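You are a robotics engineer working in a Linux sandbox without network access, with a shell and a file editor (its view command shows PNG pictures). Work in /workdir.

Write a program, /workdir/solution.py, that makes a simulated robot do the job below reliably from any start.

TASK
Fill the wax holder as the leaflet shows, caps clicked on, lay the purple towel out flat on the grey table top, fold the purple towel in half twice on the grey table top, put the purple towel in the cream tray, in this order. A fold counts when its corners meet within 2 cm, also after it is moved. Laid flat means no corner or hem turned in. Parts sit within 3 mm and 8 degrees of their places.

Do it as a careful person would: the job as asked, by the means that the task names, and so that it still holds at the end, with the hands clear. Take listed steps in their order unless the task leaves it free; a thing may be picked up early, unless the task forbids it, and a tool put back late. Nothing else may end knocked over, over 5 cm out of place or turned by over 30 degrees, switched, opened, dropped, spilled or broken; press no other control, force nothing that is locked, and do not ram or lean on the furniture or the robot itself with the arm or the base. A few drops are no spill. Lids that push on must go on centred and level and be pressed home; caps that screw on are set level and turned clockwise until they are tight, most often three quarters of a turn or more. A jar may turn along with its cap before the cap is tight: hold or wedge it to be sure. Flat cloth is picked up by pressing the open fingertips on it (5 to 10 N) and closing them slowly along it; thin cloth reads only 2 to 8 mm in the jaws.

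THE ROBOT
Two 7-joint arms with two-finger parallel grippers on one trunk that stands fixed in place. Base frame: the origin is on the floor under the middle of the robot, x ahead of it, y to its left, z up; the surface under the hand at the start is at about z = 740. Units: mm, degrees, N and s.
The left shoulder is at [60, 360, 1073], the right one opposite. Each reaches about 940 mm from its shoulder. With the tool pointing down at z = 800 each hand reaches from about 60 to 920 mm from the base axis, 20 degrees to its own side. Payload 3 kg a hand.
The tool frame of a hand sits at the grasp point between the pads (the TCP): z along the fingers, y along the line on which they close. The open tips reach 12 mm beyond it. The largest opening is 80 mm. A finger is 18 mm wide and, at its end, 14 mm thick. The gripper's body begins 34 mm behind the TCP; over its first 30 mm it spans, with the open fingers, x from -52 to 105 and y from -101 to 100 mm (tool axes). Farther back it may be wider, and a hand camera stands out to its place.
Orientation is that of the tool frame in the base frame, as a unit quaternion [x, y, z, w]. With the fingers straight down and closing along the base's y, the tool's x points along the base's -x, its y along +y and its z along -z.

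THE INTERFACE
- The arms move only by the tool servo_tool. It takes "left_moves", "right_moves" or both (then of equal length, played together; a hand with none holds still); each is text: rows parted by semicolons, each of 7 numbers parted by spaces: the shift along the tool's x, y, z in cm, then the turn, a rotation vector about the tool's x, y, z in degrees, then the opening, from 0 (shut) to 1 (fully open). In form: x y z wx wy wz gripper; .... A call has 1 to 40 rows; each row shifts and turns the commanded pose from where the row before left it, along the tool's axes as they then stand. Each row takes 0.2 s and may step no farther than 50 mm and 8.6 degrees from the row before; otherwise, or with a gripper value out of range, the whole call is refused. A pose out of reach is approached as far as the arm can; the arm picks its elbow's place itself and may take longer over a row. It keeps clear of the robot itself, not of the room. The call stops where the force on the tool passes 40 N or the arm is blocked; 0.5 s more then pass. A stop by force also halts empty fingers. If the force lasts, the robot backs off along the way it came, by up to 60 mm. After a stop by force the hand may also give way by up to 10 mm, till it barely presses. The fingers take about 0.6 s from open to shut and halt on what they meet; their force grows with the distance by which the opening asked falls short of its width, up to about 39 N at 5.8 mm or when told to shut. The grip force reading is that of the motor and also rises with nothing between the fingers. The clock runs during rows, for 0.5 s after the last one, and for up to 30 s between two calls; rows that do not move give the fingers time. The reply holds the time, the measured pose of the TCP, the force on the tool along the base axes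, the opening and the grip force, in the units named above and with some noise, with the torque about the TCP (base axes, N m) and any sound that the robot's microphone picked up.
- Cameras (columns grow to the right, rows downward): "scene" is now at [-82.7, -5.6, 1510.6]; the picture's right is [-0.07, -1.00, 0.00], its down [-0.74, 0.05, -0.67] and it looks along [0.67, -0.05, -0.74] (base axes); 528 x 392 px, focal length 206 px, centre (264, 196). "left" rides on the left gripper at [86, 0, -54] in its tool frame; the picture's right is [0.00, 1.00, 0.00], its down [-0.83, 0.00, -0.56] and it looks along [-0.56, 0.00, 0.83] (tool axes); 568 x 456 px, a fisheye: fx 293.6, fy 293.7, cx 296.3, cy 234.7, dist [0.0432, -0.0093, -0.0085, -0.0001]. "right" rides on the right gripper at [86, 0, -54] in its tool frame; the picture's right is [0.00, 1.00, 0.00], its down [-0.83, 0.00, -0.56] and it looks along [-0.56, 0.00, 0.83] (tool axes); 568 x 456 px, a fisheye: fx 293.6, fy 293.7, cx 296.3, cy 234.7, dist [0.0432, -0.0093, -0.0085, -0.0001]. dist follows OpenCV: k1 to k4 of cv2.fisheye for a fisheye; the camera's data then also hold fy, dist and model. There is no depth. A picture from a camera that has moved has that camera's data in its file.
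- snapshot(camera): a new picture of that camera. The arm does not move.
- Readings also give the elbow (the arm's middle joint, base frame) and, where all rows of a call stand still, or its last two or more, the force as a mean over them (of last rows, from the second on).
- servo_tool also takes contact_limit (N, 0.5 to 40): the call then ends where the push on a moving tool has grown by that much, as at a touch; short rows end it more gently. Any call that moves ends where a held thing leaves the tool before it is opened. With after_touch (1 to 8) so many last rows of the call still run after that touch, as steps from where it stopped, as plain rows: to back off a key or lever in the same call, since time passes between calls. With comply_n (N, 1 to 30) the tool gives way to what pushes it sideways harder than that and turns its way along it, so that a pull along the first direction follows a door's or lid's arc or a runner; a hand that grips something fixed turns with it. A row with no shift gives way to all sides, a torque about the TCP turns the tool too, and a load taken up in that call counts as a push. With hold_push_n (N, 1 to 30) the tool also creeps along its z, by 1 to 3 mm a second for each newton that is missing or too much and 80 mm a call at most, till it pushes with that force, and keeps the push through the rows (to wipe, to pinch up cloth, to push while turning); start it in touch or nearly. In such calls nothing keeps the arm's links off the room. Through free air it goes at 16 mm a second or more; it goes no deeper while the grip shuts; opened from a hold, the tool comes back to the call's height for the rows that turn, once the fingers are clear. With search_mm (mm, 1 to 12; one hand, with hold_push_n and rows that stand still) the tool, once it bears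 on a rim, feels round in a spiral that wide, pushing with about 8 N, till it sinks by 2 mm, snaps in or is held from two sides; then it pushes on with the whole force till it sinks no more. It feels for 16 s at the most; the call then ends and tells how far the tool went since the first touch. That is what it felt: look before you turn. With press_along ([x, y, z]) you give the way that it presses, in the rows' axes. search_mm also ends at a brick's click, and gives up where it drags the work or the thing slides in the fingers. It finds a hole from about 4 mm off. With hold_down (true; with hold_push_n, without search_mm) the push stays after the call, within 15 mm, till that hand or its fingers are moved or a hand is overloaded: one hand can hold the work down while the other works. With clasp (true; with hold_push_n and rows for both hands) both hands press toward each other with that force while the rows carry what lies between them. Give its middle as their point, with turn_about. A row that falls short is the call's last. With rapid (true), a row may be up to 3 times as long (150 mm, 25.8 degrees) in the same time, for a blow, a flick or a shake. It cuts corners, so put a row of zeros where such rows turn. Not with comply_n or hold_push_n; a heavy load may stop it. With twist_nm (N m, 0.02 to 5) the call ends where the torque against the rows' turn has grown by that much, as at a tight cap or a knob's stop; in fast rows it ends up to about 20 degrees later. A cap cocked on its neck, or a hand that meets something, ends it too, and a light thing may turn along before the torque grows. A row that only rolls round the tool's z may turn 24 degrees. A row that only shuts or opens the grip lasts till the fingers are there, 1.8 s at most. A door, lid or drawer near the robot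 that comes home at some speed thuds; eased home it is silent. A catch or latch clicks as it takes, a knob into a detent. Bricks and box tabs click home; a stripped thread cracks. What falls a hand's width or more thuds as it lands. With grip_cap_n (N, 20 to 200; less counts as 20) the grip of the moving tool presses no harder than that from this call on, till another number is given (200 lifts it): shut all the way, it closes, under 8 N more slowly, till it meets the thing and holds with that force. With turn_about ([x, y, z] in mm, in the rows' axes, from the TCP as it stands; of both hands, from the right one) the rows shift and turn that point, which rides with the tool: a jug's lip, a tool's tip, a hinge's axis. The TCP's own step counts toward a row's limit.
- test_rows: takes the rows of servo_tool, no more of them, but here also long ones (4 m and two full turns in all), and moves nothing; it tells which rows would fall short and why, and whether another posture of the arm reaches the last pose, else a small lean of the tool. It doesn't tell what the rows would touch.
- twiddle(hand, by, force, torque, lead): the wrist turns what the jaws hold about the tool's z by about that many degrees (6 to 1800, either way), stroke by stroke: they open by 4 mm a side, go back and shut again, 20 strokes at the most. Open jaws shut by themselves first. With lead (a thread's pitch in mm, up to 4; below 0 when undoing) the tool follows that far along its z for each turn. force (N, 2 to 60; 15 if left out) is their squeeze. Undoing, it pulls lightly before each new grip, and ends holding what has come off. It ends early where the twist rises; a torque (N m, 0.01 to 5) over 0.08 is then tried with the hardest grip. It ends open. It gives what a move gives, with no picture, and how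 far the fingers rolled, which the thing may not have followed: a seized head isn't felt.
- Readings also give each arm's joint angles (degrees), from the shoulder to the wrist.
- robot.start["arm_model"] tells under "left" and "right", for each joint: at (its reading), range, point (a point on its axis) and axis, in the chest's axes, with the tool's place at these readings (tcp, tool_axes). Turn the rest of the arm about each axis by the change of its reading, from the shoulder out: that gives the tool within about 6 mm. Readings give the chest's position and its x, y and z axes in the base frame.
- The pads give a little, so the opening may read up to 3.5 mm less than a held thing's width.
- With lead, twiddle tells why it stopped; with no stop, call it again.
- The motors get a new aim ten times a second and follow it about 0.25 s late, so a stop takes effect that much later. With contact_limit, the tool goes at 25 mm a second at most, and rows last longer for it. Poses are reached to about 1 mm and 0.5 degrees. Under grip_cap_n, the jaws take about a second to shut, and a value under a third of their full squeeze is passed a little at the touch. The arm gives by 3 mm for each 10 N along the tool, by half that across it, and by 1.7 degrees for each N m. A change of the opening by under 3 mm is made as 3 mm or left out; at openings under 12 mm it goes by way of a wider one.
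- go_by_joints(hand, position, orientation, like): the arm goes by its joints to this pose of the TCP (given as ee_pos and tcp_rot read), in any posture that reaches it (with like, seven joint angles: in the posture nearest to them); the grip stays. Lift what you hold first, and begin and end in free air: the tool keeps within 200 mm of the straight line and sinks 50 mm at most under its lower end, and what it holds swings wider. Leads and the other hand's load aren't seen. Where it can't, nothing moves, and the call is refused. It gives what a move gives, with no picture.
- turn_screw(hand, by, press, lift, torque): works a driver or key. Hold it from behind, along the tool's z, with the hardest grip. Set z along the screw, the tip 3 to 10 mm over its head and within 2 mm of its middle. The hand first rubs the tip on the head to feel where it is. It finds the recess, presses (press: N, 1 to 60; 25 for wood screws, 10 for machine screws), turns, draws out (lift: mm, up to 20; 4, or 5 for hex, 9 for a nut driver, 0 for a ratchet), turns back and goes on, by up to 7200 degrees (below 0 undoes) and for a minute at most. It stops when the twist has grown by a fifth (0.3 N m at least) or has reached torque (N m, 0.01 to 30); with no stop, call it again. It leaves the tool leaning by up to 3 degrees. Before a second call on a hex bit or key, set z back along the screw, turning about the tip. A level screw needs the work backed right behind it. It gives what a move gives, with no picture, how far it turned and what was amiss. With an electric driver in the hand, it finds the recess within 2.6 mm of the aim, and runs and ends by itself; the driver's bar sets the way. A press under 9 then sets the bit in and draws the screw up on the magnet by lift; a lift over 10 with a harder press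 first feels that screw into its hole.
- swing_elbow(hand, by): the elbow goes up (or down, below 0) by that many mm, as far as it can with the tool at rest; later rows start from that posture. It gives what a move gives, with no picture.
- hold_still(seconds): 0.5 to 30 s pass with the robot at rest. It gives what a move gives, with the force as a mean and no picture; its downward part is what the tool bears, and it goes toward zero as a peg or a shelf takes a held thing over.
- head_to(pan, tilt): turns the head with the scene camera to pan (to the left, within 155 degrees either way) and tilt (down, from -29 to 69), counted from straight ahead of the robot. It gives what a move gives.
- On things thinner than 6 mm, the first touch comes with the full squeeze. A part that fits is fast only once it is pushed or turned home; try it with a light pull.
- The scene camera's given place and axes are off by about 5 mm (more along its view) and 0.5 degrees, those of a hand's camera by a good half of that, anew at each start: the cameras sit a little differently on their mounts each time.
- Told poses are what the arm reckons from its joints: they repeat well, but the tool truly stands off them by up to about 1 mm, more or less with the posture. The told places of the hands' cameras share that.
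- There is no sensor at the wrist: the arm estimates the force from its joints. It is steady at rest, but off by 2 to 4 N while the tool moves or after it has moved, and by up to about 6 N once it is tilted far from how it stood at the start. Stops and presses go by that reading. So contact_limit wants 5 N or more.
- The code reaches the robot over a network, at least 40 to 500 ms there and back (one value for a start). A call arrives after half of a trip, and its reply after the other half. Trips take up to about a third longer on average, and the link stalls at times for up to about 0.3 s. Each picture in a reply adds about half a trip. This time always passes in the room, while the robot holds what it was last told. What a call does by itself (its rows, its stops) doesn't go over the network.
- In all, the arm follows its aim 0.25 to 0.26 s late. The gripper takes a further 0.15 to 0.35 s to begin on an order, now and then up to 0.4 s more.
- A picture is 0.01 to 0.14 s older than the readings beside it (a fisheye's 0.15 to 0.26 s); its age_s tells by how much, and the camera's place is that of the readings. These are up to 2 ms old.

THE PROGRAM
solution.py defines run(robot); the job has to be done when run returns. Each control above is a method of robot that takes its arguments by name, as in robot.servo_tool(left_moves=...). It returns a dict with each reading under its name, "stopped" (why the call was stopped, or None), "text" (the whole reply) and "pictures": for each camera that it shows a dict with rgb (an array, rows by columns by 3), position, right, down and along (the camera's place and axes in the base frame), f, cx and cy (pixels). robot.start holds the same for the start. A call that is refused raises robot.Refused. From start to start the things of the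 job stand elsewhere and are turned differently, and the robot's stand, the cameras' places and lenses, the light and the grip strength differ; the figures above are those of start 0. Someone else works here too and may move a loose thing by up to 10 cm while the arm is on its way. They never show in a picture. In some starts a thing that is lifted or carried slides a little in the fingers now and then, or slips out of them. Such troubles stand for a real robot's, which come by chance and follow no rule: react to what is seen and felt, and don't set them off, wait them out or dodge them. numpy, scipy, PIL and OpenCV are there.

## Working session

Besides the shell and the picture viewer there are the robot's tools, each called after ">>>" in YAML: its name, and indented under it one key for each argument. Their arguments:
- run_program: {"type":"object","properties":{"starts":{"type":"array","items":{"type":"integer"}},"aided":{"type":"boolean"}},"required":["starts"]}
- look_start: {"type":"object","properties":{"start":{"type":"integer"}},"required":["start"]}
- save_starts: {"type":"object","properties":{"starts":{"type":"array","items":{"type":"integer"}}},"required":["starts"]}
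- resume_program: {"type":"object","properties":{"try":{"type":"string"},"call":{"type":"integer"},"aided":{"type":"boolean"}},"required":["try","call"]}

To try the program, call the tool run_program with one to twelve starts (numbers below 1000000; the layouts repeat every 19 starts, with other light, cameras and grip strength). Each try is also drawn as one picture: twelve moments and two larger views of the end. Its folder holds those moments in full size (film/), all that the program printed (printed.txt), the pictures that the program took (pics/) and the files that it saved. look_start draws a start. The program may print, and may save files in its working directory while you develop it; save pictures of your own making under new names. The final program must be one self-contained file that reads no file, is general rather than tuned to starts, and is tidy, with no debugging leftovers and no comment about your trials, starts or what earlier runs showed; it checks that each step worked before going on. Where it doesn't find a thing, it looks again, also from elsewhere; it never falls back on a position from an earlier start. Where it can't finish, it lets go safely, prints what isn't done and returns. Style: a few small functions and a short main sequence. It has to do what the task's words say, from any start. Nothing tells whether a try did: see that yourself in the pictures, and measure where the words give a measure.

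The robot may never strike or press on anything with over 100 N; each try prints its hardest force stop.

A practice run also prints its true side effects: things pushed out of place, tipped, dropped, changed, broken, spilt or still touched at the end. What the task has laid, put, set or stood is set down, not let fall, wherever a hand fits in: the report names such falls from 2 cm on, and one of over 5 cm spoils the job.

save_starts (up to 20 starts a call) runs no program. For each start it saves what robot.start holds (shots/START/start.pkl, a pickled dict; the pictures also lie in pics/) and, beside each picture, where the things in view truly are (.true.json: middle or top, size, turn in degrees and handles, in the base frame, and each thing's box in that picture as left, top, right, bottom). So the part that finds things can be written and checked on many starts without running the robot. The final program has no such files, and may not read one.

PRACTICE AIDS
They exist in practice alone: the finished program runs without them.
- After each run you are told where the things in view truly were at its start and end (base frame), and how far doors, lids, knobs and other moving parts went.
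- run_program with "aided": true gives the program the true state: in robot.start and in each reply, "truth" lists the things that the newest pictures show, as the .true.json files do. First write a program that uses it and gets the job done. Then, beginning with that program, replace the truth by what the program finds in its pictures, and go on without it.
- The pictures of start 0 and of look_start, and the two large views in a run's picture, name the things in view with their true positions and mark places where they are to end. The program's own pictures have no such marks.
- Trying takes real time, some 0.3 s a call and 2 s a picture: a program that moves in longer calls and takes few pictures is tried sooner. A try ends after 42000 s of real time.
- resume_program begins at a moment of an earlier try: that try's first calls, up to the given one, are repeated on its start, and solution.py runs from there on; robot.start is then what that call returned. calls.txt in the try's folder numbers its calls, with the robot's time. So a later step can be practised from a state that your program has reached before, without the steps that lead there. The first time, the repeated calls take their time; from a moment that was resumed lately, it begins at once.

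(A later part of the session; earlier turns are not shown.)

```bash
cd /workdir && cat dev/tw.py; cat dev/b.sh; cat dev/fl.py; cat dev/x5.py; cat dev/x31.py; ls dev
```

```text
def own(rig=None):
    t = [t for t in SPY[0].truth if 'towel' in t['name']]
    return (np.array(t[0]['own_corners']), t[0].get('lies_open')) if t else (None, None)
def ri(a): return str(np.round(np.asarray(a, float)).astype(int).tolist()).replace(' ', '')
_ov = overlook
def overlook(bench, height=4):
    o = _ov(bench, height); c = corners_in(o); t, op = own()
    s = 'OVER d%03d seen %s sides %s area %.3f' % (SPY[0].k, ri(c), ri(sides_of(c)), cv2.contourArea(o.astype(np.float32)) / 409 / 296)
    if t is not None: s += ' own %s open %s' % (ri(t), op)
    if t is not None: s += ' gaps %s' % ri([np.linalg.norm((t[i] - t[j])[:2]) for i in range(4) for j in range(i)])
    LOG(s)
    if LOUD: print(s)
    return o
_hp = hem_poses
def hem_poses(corners, *a):
    t, op = own(); s = '  hem %s own %s' % (ri(corners), None if t is None else ri(t)); LOG(s); return _hp(corners, *a)
trace('choose_corners', lambda a, r: [(h, '%.0f' % t.doubt, ri(t.point), ri(heading(t.outward)), m) for h, t, m in r])
trace('lies_flat', lambda a, r: r)
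for n in ('pinch', 'hang', 'take_corners', 'towel_place', 'draw_nearer'): trace(n, lambda a, r: r)
def resumed(robot, folder=None):
    import glob
    folder = folder or sorted(glob.glob('../*_start%d/state.pkl' % start_no()))[0].split('/')[1]
    SPY.append(Spy(robot)); rig = Rig(SPY[0]); bench = Bench(rig)
    st = pickle.load(open('../%s/state.pkl' % folder, 'rb'))
    P = lambda p: None if p is None else Pose(p[0], Rotation.from_quat(p[1]))
    bench.corner = np.array([st[0], 600.]) if np.ndim(st[0]) == 0 else st[0]
    bench.holder, bench.leaflet, bench.tray = map(P, st[1:4]); rig.mount.update(st[4])
    for p in bench.parts: p.placed = p.snapped = True
    bench.towel = np.array([bench.corner[0] + 190, bench.tray.pos[1] + 340])
    bench.place = towel_place(bench)
    return bench

_rel = release
def release(bench, hands, *a):
    if PICS:
        for h in hands: bench.rig.look(h)
    rig = bench.rig; LOG('REL d%03d %s' % (SPY[0].k, [(ri(rig.pos(h)), rig.width(h)) for h in hands]))
    _rel(bench, hands, *a)
PICS = False

LOUD = False
_carry = carry
def carry(bench, ways, **k):
    r = _carry(bench, ways, **k)
    if PICS == 2:
        for h in ways: bench.rig.look(h)
    return r
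cd /workdir; cat src/a_core.py src/b_things.py src/c_vision.py src/d_plan.py src/e_*.py src/f_*.py src/g_*.py dev/hook.py dev/truthy.py dev/run1.py "$@" 2>/dev/null > solution.py; python3 -c "import solution"
FL = {}
_so = swing_over
def swing_over(bench, starts, far, how, shares):
    rig = bench.rig
    if shares[0][0] < 0.2: FL['start'] = {h: rig.pos(h) for h in SIDE}; FL['w'] = [rig.width(h) for h in SIDE]
    else: FL['seen'] = far.copy(); FL['mid'] = own()[0]
    _so(bench, starts, far, how, shares)
    FL['end'] = {h: rig.pos(h) for h in SIDE}
_fold = fold
def fold(bench, outline, how):
    FL.clear(); FL['pre'] = own()[0]
    try: return _fold(bench, outline, how)
    finally:
        t = own()[0]
        if t is not None and FL.get('mid') is not None:
            pre, mid = FL['pre'], FL['mid']; s = 'F%d w%s' % (how.layers, FL['w'])
            if how.layers == 1:
                far = sorted(np.argsort(-pre[:, 0])[:2], key=lambda i: -pre[i, 1]); near = sorted(np.argsort(pre[:, 0])[:2], key=lambda i: -pre[i, 1])
                FL1[:] = near
                side = unit((mid[far[0]] - mid[far[1]])[:2]); M = np.array([[side[1], -side[0]], side]).T
                for k, h in enumerate(SIDE):
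                    f = mid[far[k], :2]
                    s += ' | %s L%.0f seen%s end%s moved%s err%s' % (h[0], ((f - FL['start'][h][:2]) @ M)[0], ri((FL['seen'][k] - f) @ M), ri((FL['end'][h][:2] - f) @ M), ri((t[far[k], :2] - f) @ M), ri((t[near[k]] - t[far[k]])[:2] @ M))
            else:
                far = np.argsort(-pre[:, 0])[:2]; near = np.argsort(pre[:, 0])[:2]
                ob, ib = sorted(far, key=lambda i: pre[i, 2]); ot, it = sorted(near, key=lambda i: pre[i, 2]); ORDER[:] = [ob, ib, it, ot]
                side = unit(FL['seen'][0] - FL['seen'][1]); M = np.array([[side[1], -side[0]], side]).T; f = mid[ob, :2]
                s += ' pre far%s near%s | L%.0f seen%s mid%s end%s moved%s | %s' % (ri((pre[ib] - pre[ob])[:2] @ M), ri((pre[it] - pre[ot])[:2] @ M), ((f - FL['start']['left'][:2]) @ M)[0], ri((FL['seen'][0] - f) @ M), ri((mid[ib, :2] - f) @ M), ri((FL['end']['left'][:2] - f) @ M), ri((t[ob, :2] - f) @ M), stack(M))
            LOG(s)
FL1, ORDER = [], []
def stack(M):
    t = own()[0]; o = ORDER or list(np.argsort(t[:, 2]))
    return 'ib,it,ot %s max %.0f' % (ri((t[o[1:]] - t[o[0]])[:, :2] @ M), max(np.linalg.norm((t[i] - t[j])[:2]) for i in range(4) for j in range(i)))
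_pit = put_in_tray
def put_in_tray(bench, outline):
    try: return _pit(bench, outline)
    finally:
        if own()[0] is not None:
            s = 'TRAY ' + stack(TRAYM(bench)); print(s); LOG(s)
def TRAYM(bench):
    x = bench.tray.rot.apply([1, 0, 0])[:2] * (1 if bench.tray.pos[0] > 520 else -1); return np.array([[-x[1], x[0]], -x]).T

_sc = gather
def gather(bench, outline):
    r = _sc(bench, outline); bench.rig.look('right'); c = corners_in(outline); a = ahead_of(c)
    s = 'SCOOP %s w %.1f z %.1f %s' % (r, bench.rig.width('right'), bench.rig.pos('right')[2], '' if own()[0] is None else stack(np.array([a, [-a[1], a[0]]]).T)); print(s); LOG(s)
    return r
_if = is_folded
def is_folded(outline, how, *a):
    r = _if(outline, how, *a); s = ' is_folded %s %s %.3f' % (r, ri(sides_of(corners_in(outline))), area_of(outline)); r or print(s); LOG(s); return r

def TRAYM(bench): return tray_frame(bench).rot.as_matrix()[:2, :2]
def gather(bench, outline):
    r = _sc(bench, outline); s = 'SCOOP %s w %.1f' % (r, bench.rig.width('right')); r or print(s); LOG(s); return r
put_in_tray = _pit
_ss = see_stack
def see_stack(bench, *a):
    import sys; o = _ss(bench, *a); t = own()[0]; f = tray_frame(bench); p = f.inv().apply(np.insert(o, 2, 740, axis=1))[:, :2]
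    if t is not None: s = ' %s %s z%s %s%s' % (sys._getframe(1).f_code.co_name[:6], stack(TRAYM(bench)), ri(t[ORDER or slice(None), 2] - t[:, 2].min()), ri(p.min(0)), ri(p.max(0))); print(s[1] + s.split()[4], end=' '); LOG(s)
    return o
_ga = gather
def gather(bench, outline):
    print(' gather at call', SPY[0].n); return _ga(bench, outline)
def dump(bench, name='state.pkl'):
    tp = lambda p: None if p is None else (p.pos, p.rot.as_quat())
    pickle.dump((bench.corner, tp(bench.holder), tp(bench.leaflet), tp(bench.tray), bench.rig.mount, SPY[0].n, SPY[0].k, bench.cloth), open(name, 'wb'))
def stage(name):
    f = globals()[name]
    def g(bench, *a):
        r = f(bench, *a); s = '== %s ok call %d t%.0f' % (name, SPY[0].n, bench.rig.now['time']); print(s); LOG(s); dump(bench); return r
    globals()[name] = g
for n in ('fill_holder', 'lay_flat', 'spin'): stage(n)
_run = run
def run(robot):
    SPY.append(Spy(robot)); _run(SPY[0])
    t, op = own()
    if t is not None: print('END own', ri(t), 'gaps', ri([np.linalg.norm((t[i] - t[j])[:2]) for i in range(4) for j in range(i)]))
import re
def run(robot):
    rig = Rig(robot); rig.opening = {h: 56 for h in SIDE}
    inward = unit(at(rig.rot('right').apply([0, 1, 0]), 0)); inward *= np.sign(inward[0]); turn = about('z', heading(inward))
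    base = {h: Pose(at(rig.pos(h), TABLE) + 28 * inward, turn * facing(-90 * s, 3)) for h, s in SIDE.items()}
    def one(newtons=9, layers=2, du=4, tilt=0, hands=('left', 'right'), hold=True):
        pins = {h: Pose(base[h].pos, base[h].rot * about('y', -tilt)) for h in hands}
        def stances(openings, lift=0): return {h: [astride(p.raised(lift), inward, o, layers) for o in openings] for h, p in pins.items()}
        rig.move(stances([56], 12)); push = rig.touch_down(stances([56]), newtons)
        pins = {h: pins[h].raised(rig.pos(h)[2] - w.pos[2]) for h, (w,) in stances([56]).items()}
        rig.move(stances(range(56 - du, 19, -du)), **({'hold_push_n': push} if hold else {}))
        m = re.search(r'row (\d+) \((\w).*? at (\d+) N', rig.now['text']); r = '%s%s:%s' % (m.group(2), m.group(1), m.group(3)) if m else '-'
        push = max(1, push - newtons + 4)
        rig.move({h: [Way(rig.pos(h) + by * inward, opening=min(60, rig.width(h) + 2 * by)) for by in range(2, 23, 4)] for h in hands}, hold_push_n=push)
        rig.move({h: [Way(rig.pos(h) + 15 * UP)] for h in hands})
        return r
    V = {'now': {}, '6N': dict(newtons=6), 'nohold': dict(hold=False), 'flat': dict(layers=1.4), 'tilt0': dict(tilt=-3)}
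    R = {k: [] for k in V}
    for i in range(7):
        for k, v in V.items(): R[k].append(one(**v))
    for k in R: print(k, *R[k])
    rig.look('right')
a.png
att.py
b.png
b.sh
base.py
cc.py
cl.py
cyc.py
data.py
drop.py
dry.py
e1.py
e10.py
e11.py
e12.py
e13.py
e14.py
e15.py
e16.py
e17.py
e18.py
e2.py
e3.py
e4.py
e5.py
e6.py
e7.py
e8.py
e9.py
ed.py
f1d.py
f1e.py
f1s.py
f2e.py
fallen.py
fl.py
folds.pkl
geo.py
groups.pkl
groups.py
hem.pkl
hem.py
hem2.py
hemdata.py
hook.py
last.py
layouts.py
lg.sh
m1.py
m2.py
m3.py
m4.py
m5.py
main1.py
main2.py
ov.sh
ovp.py
own.py
p1.py
p2.py
p3.py
p4.py
p5.py
pk.py
reg.py
run1.py
sc0.png
sc10.png
sheet.py
show.py
sq.py
t.sh
tc.pkl
tc.py
tc2.py
tc3.py
tips.py
top.py
tr.py
trs.py
truthy.py
tw.py
v1.py
v2.py
v3.py
v4.py
x1.py
x10.py
x11.py
x12.py
x13.py
x14.py
x15.py
x16.py
x17.py
x18.py
x19.py
x2.py
x20.py
x21.py
x22.py
x23.py
x24.py
x25.py
x26.py
x27.py
x28.py
x29.py
x3.py
x30.py
x31.py
x4.py
x5.py
x6.py
x7.py
x8.py
x9.py
zoom.py
```

```bash
cd /workdir && cat src/a_core.py; cat dev/hook.py; cat dev/truthy.py; cat dev/run1.py; cat dev/pk.py; cat dev/lg.sh
```

```text
"""Fill the wax holder, then lay the towel flat, fold it twice and put it in the tray.

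Lengths are in mm and angles in degrees, in the robot's base frame.
"""
from collections import namedtuple
from contextlib import contextmanager
from functools import lru_cache
from itertools import product

import cv2
import numpy as np
from scipy import ndimage
from scipy.spatial import cKDTree
from scipy.spatial.transform import Rotation

TABLE = 740.0
TABLE_SIZE = np.array([730.0, 1380.0])
ABOVE_PARTS = 884.0
HIGH = 1060.0  # the fingers clear all that stands on the table
UP = np.array([0.0, 0.0, 1.0])
DOWN = Rotation.from_quat([0, 1, 0, 0])
SIDE = {"left": 1, "right": -1}
OTHER = {"left": "right", "right": "left"}
SHOULDER = {hand: np.array([60.0, 360.0 * side, 1073.0]) for hand, side in SIDE.items()}
PLAIN_POSTURE = [0, 0, 0, 130, 0, 55, 0]
WRIST_RADIUS = 78.0
LEAST_REACH = 222.0  # from the shoulder to the wrist, with the elbow all but fully bent


class Failed(Exception):
    """A step that could not be done."""


class Surprise(Exception):
    """Something is not as it was last seen; a fresh look may put it right."""


@contextmanager
def looking_again():
    """Give up the steps in hand at a surprise, and say why."""
    try:
        yield
    except Surprise as surprise:
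        print("looking again:", surprise)


# ---------------------------------------------------------------- geometry

def about(axis, angle):
    return Rotation.from_euler(axis, angle, degrees=True)


def facing(yaw=0.0, tilt=0.0, roll=0.0):
    """Fingers down and turned by yaw; tilt swings them away from the camera, roll to the tool's y."""
    return about("z", yaw) * DOWN * about("y", -tilt) * about("x", -roll)


def unit(v):
    return np.asarray(v, float) / (np.linalg.norm(v) + 1e-12)


def at(xy, z):
    return np.array([xy[0], xy[1], z], float)


def heading(v):
    return np.degrees(np.arctan2(v[1], v[0]))


def wrap(angle, period=360.0):
    return (angle + period / 2) % period - period / 2


class Pose(namedtuple("Pose", "pos rot")):
    """A frame: where its origin is and how it is turned."""

    def __mul__(self, other):
        return Pose(self.apply(other.pos), self.rot * other.rot)

    def apply(self, points):
        return self.pos + np.asarray(points, float) @ self.rot.as_matrix().T

    def inv(self):
        return Pose(-self.rot.inv().apply(self.pos), self.rot.inv())

    def raised(self, by):
        return Pose(self.pos + by * UP, self.rot)

    def near(self, other, distance, angle):
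        return (np.linalg.norm(self.pos - other.pos) < distance
                and np.degrees((self.rot.inv() * other.rot).magnitude()) < angle)

    def tilt(self):
        return np.degrees(np.arccos(np.clip(self.rot.apply(UP)[2], -1, 1)))


def standing(x, y, yaw=0.0, z=TABLE):
    return Pose(np.array([x, y, z], float), about("z", yaw))


def lying(pose):
    return bool(45 < pose.tilt() < 135)


def nudge(change):
    """The frame for a shift in mm and a turn in degrees."""
    return Pose(np.array(change[:3], float), Rotation.from_rotvec(change[3:], degrees=True))


def lean_and_yaw(hand, pos, rot):
    """Split an orientation into a lean and the yaw that lies within the wrist's range."""
    axis = rot.apply(UP)
    lean = np.cross(-UP, axis)
    lean *= np.arctan2(np.linalg.norm(lean), -axis[2]) / (np.linalg.norm(lean) + 1e-12)
    yaw = heading((Rotation.from_rotvec(-lean) * rot).apply([-1, 0, 0]))
    middle = heading(pos - SHOULDER[hand]) - 45 * SIDE[hand]
    return lean, middle + wrap(yaw - middle)


# ---------------------------------------------------------------- arms

Way = namedtuple("Way", "pos rot opening", defaults=(None, None, None))


def wrist_of(hand, tool):
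    """Where the wrist is for a pose of the tool, counted from the shoulder."""
    axis, offset = tool.rot.apply(UP), tool.pos - SHOULDER[hand]
    return offset - 207 * axis - 88 * unit(np.cross(axis, np.cross(UP, offset)))


def uncramped(hand, way):
    """A way, shifted away from the shoulder if the elbow can't bend enough for it."""
    wrist = wrist_of(hand, way)
    short = np.sqrt(max(0, LEAST_REACH ** 2 - wrist[2] ** 2)) - np.linalg.norm(wrist[:2])
    return way._replace(pos=way.pos + max(0, short) * unit(at(wrist, 0)))


def path(hand, start, ways, step, turn, least_rows=1):
    """Poses, one for each row, that lead from the start through the ways."""
    poses = [start]
    for way in ways:
        last = poses[-1]
        way = Way(*(old if new is None else new for old, new in zip(last, way)))
        lean, yaw = lean_and_yaw(hand, last.pos, last.rot)
        to_lean, to_yaw = lean_and_yaw(hand, way.pos, way.rot)
        angle = abs(to_yaw - yaw) + np.degrees(np.linalg.norm(to_lean - lean))
        rows = int(np.ceil(max(np.linalg.norm(way.pos - last.pos) / step, angle / turn, least_rows)))
        for s in np.arange(1, rows + 1) / rows:
            rot = Rotation.from_rotvec(lean + s * (to_lean - lean)) * facing(yaw + s * (to_yaw - yaw))
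            poses.append(Way(last.pos + s * (way.pos - last.pos), rot, way.opening))
    return poses[1:]


class Rig:
    """The robot, with its latest readings and the corrections for its hand cameras."""

    def __init__(self, robot):
        self.robot = robot
        self.now = robot.start
        self.opening = {hand: self.width(hand) for hand in SIDE}
        self.mount = {hand: np.zeros(6) for hand in SIDE}

    def pos(self, hand):
        return np.array(self.now[hand + "_ee_pos"], float)

    def rot(self, hand):
        return Rotation.from_quat(self.now[hand + "_tcp_rot"])

    def width(self, hand):
        return self.now[hand + "_grip_width"]

    def holds(self, hand):
        """Whether the jaws were told to shut and have something between them."""
        return self.opening[hand] == 0 and 0.8 < self.width(hand) < 50

    def tool(self, hand):
        return Pose(self.pos(hand), self.rot(hand))

    def heard(self, sound):
        return any(line.startswith("heard") and sound in line for line in self.now["text"].splitlines())

    def wait(self, seconds):
        self.now = self.robot.hold_still(seconds=seconds)

    def look(self, hand):
        self.wait(0.5)
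        picture = self.robot.snapshot(camera=hand)["pictures"][hand]
        return View(picture, self.tool(hand), self.width(hand), self.mount[hand])

    def paths(self, ways, step, turn):
        """For each hand the poses that lead through its ways; the hands arrive at each way together."""
        poses = {hand: [Way(*self.tool(hand), self.opening[hand])] for hand in ways}
        for stops in zip(*ways.values()):
            rows = max(len(path(hand, poses[hand][-1], [stop], step, turn)) for hand, stop in zip(ways, stops))
            for hand, stop in zip(ways, stops):
                poses[hand] += path(hand, poses[hand][-1], [stop], step, turn, rows)
        return {hand: [uncramped(hand, pose) for pose in poses[hand][1:]] for hand in ways}

    def rows(self, hand, poses):
        pos, rot, rows = self.pos(hand), self.rot(hand), []
        for pose in poses:
            shift = rot.inv().apply(pose.pos - pos) / 10
            turn = (rot.inv() * pose.rot).as_rotvec(degrees=True)
            rows.append(" ".join("%.4f" % v for v in (*shift, *turn, np.clip(pose.opening / 80, 0, 1))))
            pos, rot = pose.pos, pose.rot
        return "; ".join(rows)

    def move(self, ways, step=34, turn=8, **limits):
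        """Play the ways of one or both hands; tell whether all of them were reached."""
        goals = self.paths(ways, step, turn)
        for first in range(0, max(map(len, goals.values())), 39):
            part = {hand: poses[max(0, first - 1):first + 39] for hand, poses in goals.items()}
            self.now = self.robot.servo_tool(
                **{hand + "_moves": self.rows(hand, part[hand]) for hand in part}, **limits)
            self.opening.update({hand: part[hand][-1].opening for hand in part})
            if self.now["stopped"] or not all(self.tool(hand).near(part[hand][-1], 20, 8) for hand in part):
                return False
        return all(self.tool(hand).near(goals[hand][-1], 8, 4) for hand in goals)

    def stay(self, hands, opening=None, rows=1, **limits):
        """Rows that stand still, to work the jaws or to press."""
        for hand in hands:
            self.opening[hand] = self.opening[hand] if opening is None else opening
        self.now = self.robot.servo_tool(**{
            hand + "_moves": "; ".join(["0 0 0 0 0 0 %.4f" % min(self.opening[hand] / 80, 1)] * rows)
            for hand in hands}, **limits)
        return not self.now["stopped"]

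    def push_for(self, hands, newtons):
        """The force to ask for a downward push, given what the hands read while they are still in the air."""
        idle = np.mean([self.now[hand + "_contact_force"][2] for hand in hands])
        return float(max(1, newtons + np.clip(idle, -2, 5)))

    def touch_down(self, ways, newtons):
        """Lower the hands along their ways and press with a force; return what to ask for to keep it up."""
        push = self.push_for(ways, newtons)
        self.move(ways, step=5, contact_limit=min(10, newtons + 3))
        self.stay(ways, rows=4, hold_push_n=push)
        return push

    def can(self, hand, ways):
        """Whether the arm could follow the ways from its present posture."""
        rows = self.rows(hand, self.paths({hand: ways}, 400, 90)[hand])
        try:
            return "fall short" not in self.robot.test_rows(**{hand + "_moves": rows})["text"]
        except self.robot.Refused:
            return False

    def wound(self, hand, allowed=30):
        """Whether the elbow has wandered far from its plain posture, or the wrist has turned over."""
        joints = self.now[hand + "_joint angles"]
        return abs(joints[2]) > allowed or abs(joints[4]) > 100

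    def unwind(self, hand):
        try:
            self.now = self.robot.go_by_joints(hand=hand, position=self.pos(hand).tolist(), like=PLAIN_POSTURE,
                                               orientation=self.rot(hand).as_quat().tolist())
        except self.robot.Refused:
            pass


# ================================================================ dev hooks
import os, time, pickle
VERB = False
def run_no(): return int(os.getcwd().split('/')[-1].split('_')[0])
def start_no(): return int(os.getcwd().split('start')[-1].split('_')[0])
def r1(v): return str(np.round(np.asarray(v, float), 1).tolist()).replace(' ', '')
TRUTH = {}
class Spy:
    def __init__(s, robot): s.r = robot; s.start = robot.start; s.Refused = robot.Refused; s.n = 0; s.k = 0; s.note(robot.start); s.log = open('log.txt', 'w')
    def note(s, r):
        seen = {}; s.truth = r.get('truth') or []
        for t in r.get('truth', []) or []: seen.setdefault(t['name'], []).append(t)
        TRUTH.update(seen); s.seen = seen
    def __getattr__(s, name):
        f = getattr(s.r, name)
        def call(**kw):
            r = f(**kw); s.n += 1
            if name == 'snapshot': s.note(r)
            known = ('time', 'left_', 'right_', 'chest', 'head pan', 'left joints', 'right joints', 'stops so far')
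            e = [l for l in r['text'].split('\n') if not l.startswith(known)]
            line = '%d %s %s' % (s.n, name, {k: v for k, v in kw.items() if not k.endswith('moves')})
            for h in ('left', 'right'):
                if h + '_moves' in kw and h + '_ee_pos' in r:
                    line += ' | %s n%d %s F%s w%s/%s j%s' % (h[0], kw[h + '_moves'].count(';') + 1, r1(r[h + '_ee_pos']), r1(r[h + '_contact_force']), r[h + '_grip_width'], r[h + '_gripper_force'], str(np.round(r[h + '_joint angles']).astype(int).tolist()).replace(' ', ''))
            line += ' t%s %s' % (r.get('time'), e if name != 'snapshot' else '')
            s.log.write(line + '\n'); s.log.flush()
            if VERB: print(line)
            return r
        return call
def say(rig, *a):
    print(*a); rig.robot.log.write('   # ' + ' '.join(map(str, a)) + '\n')
NAMES = {YELLOW: 'yellow wax cartridge', PINK: 'pink wax cartridge', TALC: 'blue talc shaker', OIL: 'green oil bottle', TALC_CAP: 'talc cap', CAP: 'cartridge cap', HOLDER: 'wooden holder', LEAFLET: 'waxing leaflet', TRAY: 'cream tray'}
def tpose(t): return standing(t['centre'][0], t['centre'][1], t['yaw'] + (90 if t['name'] in ('waxing leaflet', 'cream tray') else 0), t['foot_top_z'][0])
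def leaflet_pts(t): return tpose(t).apply(LEAFLET.skin)
def views_of(D, mount): return [View(d[1], Pose(d[3], Rotation.from_quat(d[4])), d[5], mount) for d in D]
def truths(D):
    T = {}
    for d in D:
        for t in d[2]:
            if 'size' in t and 'centre' in t: T[t['name'], tuple(np.round(np.array(t['centre']) / 10))] = t
    return list(T.values())
def draw(view, things, scale=1):
    im = cv2.resize(view.rgb.clip(0, 255).astype(np.uint8), None, fx=scale, fy=scale, interpolation=cv2.INTER_CUBIC)
    for kind, pose in things:
        for s in kind.solids:
            marks, out = outline_in(view, s, pose, things)
            for p, o in zip((view.project(pose.apply(marks)) + .5) * scale - .5, out):
                cv2.line(im, tuple(np.round(p).astype(int).tolist()), tuple(np.round(p + 2 * o).astype(int).tolist()), (255, 0, 0), 1)
    return im[::-1, ::-1]
def trace(name, show=lambda a, r: '', loud=False):
    f = globals()[name]
    def g(*a, **k):
        t0 = time.time()
        try: r = f(*a, **k)
        except Exception as e: LOG('%s RAISED %r' % (name, e)); raise
        LOG('%s %.1fs %s' % (name, time.time() - t0, show(a, r)))
        if loud: print(' ', name, show(a, r))
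        return r
    globals()[name] = g
SPY = []
def LOG(s): SPY[0].log.write('   # ' + s + '\n'); SPY[0].log.flush()
def ps(p): return 'None' if p is None else '%s y%.0f t%.0f' % (r1(p.pos), heading(p.rot.apply([1, 0, 0])), p.tilt())
_fit = fit
def fit(views, kind, pose, *a, **k):
    r = _fit(views, kind, pose, *a, **k)
    if (len(views) == 1 and k.get('frame') is None) or k.get('calibrate'): LOG('fit %s -> %s d%s sc %.2f n%d' % (kind.name, ps(r.pose), r1(r.pose.pos - pose.pos), r.score, r.seen))
    return r
trace('search', lambda a, r: '%s %s sc %.2f' % (a[1].name, ps(r.pose), r.score))
trace('choose_grip', lambda a, r: '%s c%.0f %s side %d' % (a[1].kind.name, r.cost, ps(r.tool), r.unfit))
trace('pick_up'); trace('put_down'); trace('lower_in'); trace('on_its_seat', lambda a, r: r); trace('best_hand', lambda a, r: r); trace('press_cap_home'); trace('press', lambda a, r: r)
_ns = note_sliding
def note_sliding(bench, view):
    h = bench.hold; _ns(bench, view)
    if bench.hold is not h: d = bench.hold.pose.pos - h.pose.pos; print('SLID', h.part.kind.name, r1(d), r1((bench.hold.pose.rot * h.pose.rot.inv()).as_rotvec(degrees=True))); LOG('SLID')
_look = Rig.look
def look(self, hand):
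    v = _look(self, hand); SPY[0].k = getattr(SPY[0], 'k', 0) + 1
    pickle.dump((hand, v.lens, SPY[0].truth, v.tool.pos, v.tool.rot.as_quat(), self.width(hand), self.mount[hand].copy()), open('d%03d.pkl' % SPY[0].k, 'wb')); LOG('look d%03d' % SPY[0].k)
    return v
Rig.look = look

trace('slide_of', lambda a, r: r1(r))
trace('calibrated', lambda a, r: r1(a[0][0].mount))
import sys, glob
from PIL import Image
ims = []
for a in sys.argv[1:]:
    if '_' in a: fs = [f for f in sorted(glob.glob('/workdir/runs/' + a + '/pics/*.png'), key=lambda f: int(f.split('/')[-1].split('_')[0])) if 'scene' not in f and '/000_' not in f]; continue
    ims.append(Image.open(fs[int(a) - 1]).resize((426, 342)))
n = min(3, len(ims)); W = Image.new('RGB', (426 * n, 342 * ((len(ims) + 2) // 3)))
for i, m in enumerate(ims): W.paste(m, (426 * (i % 3), 342 * (i // 3)))
W.save('/workdir/dev/a.png')
# usage: lg.sh run from to
awk -v a=$2 -v b=$3 '/^[0-9]+ /{n=$1} n>=a && n<=b' /workdir/runs/$1/log.txt | grep -v "snapshot\|hold_still\|^  hem\|# look" | sed 's/ j\[[^]]*\]//g; s/servo_tool //; s/: the force on the tool changed.*//; s/\.[0-9]//g' | cut -c1-${W:-170}
```

```bash
cd /workdir && cat src/f_sight.py; cat src/g_main.py; ls runs/125_start467 runs/125_start466; ls runs/125_start467/pics | tail -30; tail -70 runs/125_start467/calls.txt | tr '\n' ';'; echo; tail -80 runs/125_start466/calls.txt | tr '\n' ';'
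```

```text
# ---------------------------------------------------------------- seeing the towel

TOWEL_LENGTH, TOWEL_WIDTH = 409.0, 296.0
Tip = namedtuple("Tip", "doubt index point outward")


def towel_outline(views, middle, height):
    """The towel's outline at a height above the table, counter-clockwise, a point for each millimetre."""
    grid = middle + 1.5 * np.stack(np.mgrid[-260:260, -260:260], -1)
    cloth = np.full(grid.shape[:2], 2.0)
    for view in views:
        pixels, seen = view.level_plane(grid, height)
        cloth = np.where(seen, np.minimum(cloth, sample(view.likeness("purple"), pixels)), cloth)
    points = largest_patch(ndimage.binary_closing((cloth > 0.5) & (cloth < 2), iterations=2), grid)
    if len(points) < 100:
        raise Surprise("the towel is not in view")
    points = ndimage.gaussian_filter1d(points, 1.2, axis=0, mode="wrap")
    points = points[::int(np.sign(cv2.contourArea(points.astype(np.float32), oriented=True)))]
    run = np.r_[0, np.cumsum(np.linalg.norm(np.diff(points, axis=0), axis=1))]
    return np.stack([np.interp(np.arange(run[-1] + 1), run, column) for column in points.T], 1)


def tip_at(outline, index):
    """Judge a point of an outline as a corner of the towel: two straight hems that meet about square."""
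    hems = [np.take(outline, index + way * np.arange(6, 40), 0, mode="wrap") - outline[index] for way in (1, -1)]
    doubt, runs = 0, []
    for hem in hems:
        run = unit(hem[17:].mean(0) - hem[:17].mean(0))
        aside = hem @ [run[1], -run[0]]
        doubt, runs = doubt + 4 * aside.std() + 2 * abs(aside.mean()), runs + [run]
    angle = (heading(runs[1]) - heading(runs[0])) % 360
    return Tip(doubt + max(0.6 * (angle - 90), 0.2 * (85 - angle), 0), index, outline[index], -unit(runs[0] + runs[1]))


def tips_of(outline):
    """The places where an outline may show a corner of the towel."""
    tips = [tip_at(outline, index) for index in range(len(outline))]
    doubts = np.array([tip.doubt for tip in tips])
    return [tips[i] for i in np.flatnonzero(doubts == ndimage.minimum_filter1d(doubts, 51, mode="wrap")) if doubts[i] < 50]


def bulk_at(views, tip):
    """How much the cloth at a tip stands up from the table, as a fold does and a corner doesn't."""
    inward = [about("z", turn).apply(at(-tip.outward, 0))[:2] for turn in (-20, 0, 20)]
    spots = np.concatenate([tip.point + depth * np.array(inward) for depth in range(8, 33, 6)])
    high, low = ([view.project(np.insert(spots, 2, TABLE + height, axis=1)) for view in views] for height in (35, 5))
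    filled = np.min([sample(view.likeness("purple"), pixels) for view, pixels in zip(views, high)], axis=0)
    shades = [np.log(sample(view.soft, pixels).sum(1) + 1) for view, pixels in zip(views, low)]
    return filled.mean() + 1.5 * (shades[0] - shades[-1]).std()


def corners_in(outline):
    """Where the edges of about a rectangle meet: near left, near right, far right, far left.

    The edges are read a little way from the corners, which may be bent up.
    """
    turn, corners = about("z", wrap(cv2.minAreaRect(outline.astype(np.float32))[2], 90)).as_matrix()[:2, :2], []
    for signs in ([-1, 1], [-1, -1], [1, -1], [1, 1]):
        points = outline @ turn * signs
        tip = points[points.sum(1).argmax()]
        on_edge = (tip - points < 20) & (abs(tip - points - 38) < 14)[:, ::-1]
        corner = [np.median([tip[axis], *points[on_edge[:, axis], axis]]) for axis in (0, 1)]
        corners.append(turn @ np.multiply(corner, signs))
    return np.array(corners)


def sides_of(corners):
    """The lengths of the near, right, far and left sides."""
    return np.linalg.norm(np.roll(corners, -1, 0) - corners, axis=1)


def ahead_of(corners):
    return unit(corners[2:].sum(0) - corners[:2].sum(0))


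def doubt_at(outline, point):
    return tip_at(outline, np.linalg.norm(outline - point, axis=1).argmin()).doubt


def area_of(outline):
    """The share of the whole towel that an outline takes in."""
    return cv2.contourArea(outline.astype(np.float32)) / TOWEL_LENGTH / TOWEL_WIDTH


def lies_flat(outline):
    """Whether an outline is that of the whole towel, long side ahead, with no corner or hem turned in."""
    corners = corners_in(outline)
    return (area_of(outline) > 0.975 and max(doubt_at(outline, corner) for corner in corners) < 25
            and np.allclose(sides_of(corners), [TOWEL_WIDTH - 2, TOWEL_LENGTH + 3] * 2, atol=17))


# ---------------------------------------------------------------- the job

def leave(bench):
    """Put down what is still held and take both hands clear."""
    with looking_again():
        if bench.hold:
            bench.use(bench.hold.hand)
            for spot in free_spots(bench, bench.hold.part, bench.hand)[:1]:
                set_on_table(bench, Pose(at(spot, TABLE), bench.tool().rot))
        lay_down(bench)
        for hand in SIDE:
            bench.park(hand)


def run(robot):
    bench = Bench(Rig(robot))
    to_do = ["fill the wax holder", "lay out and fold the towel and put it in the tray"]
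    try:
        survey(bench, calibrate=True)
        calibrate_right(bench)
        find_tray(bench)
        fill_holder(bench)
        del to_do[0]
        put_towel_away(bench)
        print("done")
    except (Failed, Surprise) as trouble:
        print("%s; not done: %s" % (trouble, "; ".join(to_do)))
    leave(bench)
runs/125_start466:
calls.txt
film
film.png
pics
printed.txt
solution.py

runs/125_start467:
calls.txt
film
film.png
pics
printed.txt
solution.py
636_right.json
636_right.png
641_right.json
641_right.png
644_right.json
644_right.png
653_right.json
653_right.png
661_right.json
661_right.png
669_right.json
669_right.png
677_right.json
677_right.png
685_right.json
685_right.png
688_right.json
688_right.png
702_right.json
702_right.png
710_right.json
710_right.png
719_right.json
719_right.png
727_right.json
727_right.png
735_right.json
735_right.png
743_right.json
743_right.png
619 1200.8 s hold_still;620 1200.9 s snapshot;621 1203.1 s servo_tool;622 1205.3 s servo_tool;623 1206.8 s servo_tool;624 1207.6 s servo_tool;625 1209.8 s servo_tool;626 1212.6 s servo_tool;627 1213.8 s hold_still;628 1213.9 s snapshot;629 1215.4 s servo_tool;630 1216.5 s hold_still;631 1216.6 s snapshot;632 1218.2 s servo_tool;633 1220.0 s servo_tool;634 1221.4 s servo_tool;635 1226.2 s servo_tool;636 1227.0 s servo_tool;637 1235.5 s servo_tool;638 1237.9 s servo_tool;639 1239.4 s servo_tool;640 1243.6 s servo_tool;641 1245.4 s servo_tool;642 1248.0 s servo_tool;643 1249.1 s hold_still;644 1249.2 s snapshot;645 1253.2 s servo_tool;646 1255.2 s servo_tool;647 1258.5 s servo_tool;648 1259.9 s servo_tool;649 1261.9 s servo_tool;650 1267.1 s servo_tool;651 1268.2 s hold_still;652 1268.3 s snapshot;653 1270.5 s servo_tool;654 1272.6 s servo_tool;655 1275.4 s servo_tool;656 1276.8 s servo_tool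;657 1278.8 s servo_tool;658 1281.5 s servo_tool;659 1282.6 s hold_still;660 1282.7 s snapshot;661 1284.7 s servo_tool;662 1286.8 s servo_tool;663 1288.2 s servo_tool;664 1289.6 s servo_tool;665 1291.8 s servo_tool;666 1294.2 s servo_tool;667 1295.3 s hold_still;668 1295.5 s snapshot;669 1297.5 s servo_tool;670 1299.6 s servo_tool;671 1301.0 s servo_tool;672 1302.5 s servo_tool;673 1304.7 s servo_tool;674 1307.3 s servo_tool;675 1308.4 s hold_still;676 1308.5 s snapshot;677 1310.7 s servo_tool;678 1313.0 s servo_tool;679 1314.5 s servo_tool;680 1315.3 s servo_tool;681 1317.5 s servo_tool;682 1320.1 s servo_tool;683 1321.2 s hold_still;684 1321.3 s snapshot;685 1323.1 s servo_tool;686 1324.0 s go_by_joints;687 1328.6 s servo_tool;688 1330.0 s go_by_joints;
1327 2601.2 s servo_tool;1328 2606.1 s servo_tool;1329 2607.3 s hold_still;1330 2607.5 s snapshot;1331 2609.8 s servo_tool;1332 2612.1 s servo_tool;1333 2617.2 s servo_tool;1334 2618.7 s servo_tool;1335 2620.8 s servo_tool;1336 2623.5 s servo_tool;1337 2624.7 s hold_still;1338 2624.9 s snapshot;1339 2627.2 s servo_tool;1340 2629.5 s servo_tool;1341 2631.0 s servo_tool;1342 2632.5 s servo_tool;1343 2634.8 s servo_tool;1344 2638.1 s servo_tool;1345 2639.2 s hold_still;1346 2639.4 s snapshot;1347 2641.8 s servo_tool;1348 2644.1 s servo_tool;1349 2645.6 s servo_tool;1350 2646.4 s servo_tool;1351 2648.7 s servo_tool;1352 2652.0 s servo_tool;1353 2653.2 s hold_still;1354 2653.4 s snapshot;1355 2654.9 s servo_tool;1356 2656.1 s hold_still;1357 2656.3 s snapshot;1358 2658.0 s servo_tool;1359 2659.9 s servo_tool;1360 2661.3 s servo_tool;1361 2665.6 s servo_tool;1362 2666.4 s servo_tool;1363 2675.1 s servo_tool;1364 2677.6 s servo_tool;1365 2679.1 s servo_tool;1366 2683.4 s servo_tool;1367 2685.3 s servo_tool;1368 2688.0 s servo_tool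;1369 2689.2 s hold_still;1370 2689.4 s snapshot;1371 2693.5 s servo_tool;1372 2695.6 s servo_tool;1373 2698.7 s servo_tool;1374 2700.3 s servo_tool;1375 2702.4 s servo_tool;1376 2707.7 s servo_tool;1377 2708.9 s hold_still;1378 2709.1 s snapshot;1379 2711.6 s servo_tool;1380 2713.7 s servo_tool;1381 2716.9 s servo_tool;1382 2718.4 s servo_tool;1383 2720.3 s servo_tool;1384 2723.0 s servo_tool;1385 2724.2 s hold_still;1386 2724.4 s snapshot;1387 2726.5 s servo_tool;1388 2729.2 s servo_tool;1389 2730.7 s servo_tool;1390 2732.2 s servo_tool;1391 2734.5 s servo_tool;1392 2738.0 s servo_tool;1393 2739.2 s hold_still;1394 2739.4 s snapshot;1395 2741.7 s servo_tool;1396 2743.8 s servo_tool;1397 2745.3 s servo_tool;1398 2746.2 s servo_tool;1399 2748.5 s servo_tool;1400 2751.2 s servo_tool;1401 2752.3 s hold_still;1402 2752.5 s snapshot;1403 2754.5 s servo_tool;1404 2755.4 s go_by_joints;1405 2760.1 s servo_tool;1406 2761.3 s go_by_joints;
```

```bash
cd /workdir && ls runs/125_start467/pics/*.png | tail -18 | xargs -n1 basename | tr '\n' ' '; echo; ls runs/125_start466/pics/*.png | xargs -n1 basename | sort -n | tail -14 | tr '\n' ' '; cat runs/125_start467/printed.txt; cat runs/125_start466/printed.txt
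cat > dev/lastn.py <<'E'
import sys, glob
from PIL import Image
# usage: run idx... (negative index from the end)
fs = [f for f in sorted(glob.glob('/workdir/runs/' + sys.argv[1] + '/pics/*.png'), key=lambda f: int(f.split('/')[-1].split('_')[0]))]
ims = [Image.open(fs[int(a)]) for a in sys.argv[2:]]
n = min(3, len(ims)); W = Image.new('RGB', (568 * n, 456 * ((len(ims) + 2) // 3)))
for i, m in enumerate(ims): W.paste(m, (568 * (i % 3), 456 * (i // 3)))
W.save('/workdir/dev/a.png')
E
python3 dev/lastn.py 125_start467 -8 -7 -6 -5 -4 -1; cp dev/a.png dev/b.png; python3 dev/lastn.py 125_start466 -7 -6 -5 -4 -3 -1
```

```text
626_left.png 628_right.png 634_left.png 636_right.png 641_right.png 644_right.png 653_right.png 661_right.png 669_right.png 677_right.png 685_right.png 688_right.png 702_right.png 710_right.png 719_right.png 727_right.png 735_right.png 743_right.png 
1384_left.png 1386_right.png 1391_right.png 1394_right.png 1402_right.png 1410_right.png 1418_right.png 1427_right.png 1430_right.png 1443_right.png 1451_right.png 1459_right.png 1467_right.png 1475_right.png looking again: the part slipped out
looking again: the part slipped out
looking again: the part slipped out
done
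looking again: the cartridge cap is not where it was
looking again: the folded towel's corners don't meet
looking again: the towel's corner can't be taken
looking again: the towel's corner can't be taken
done
```

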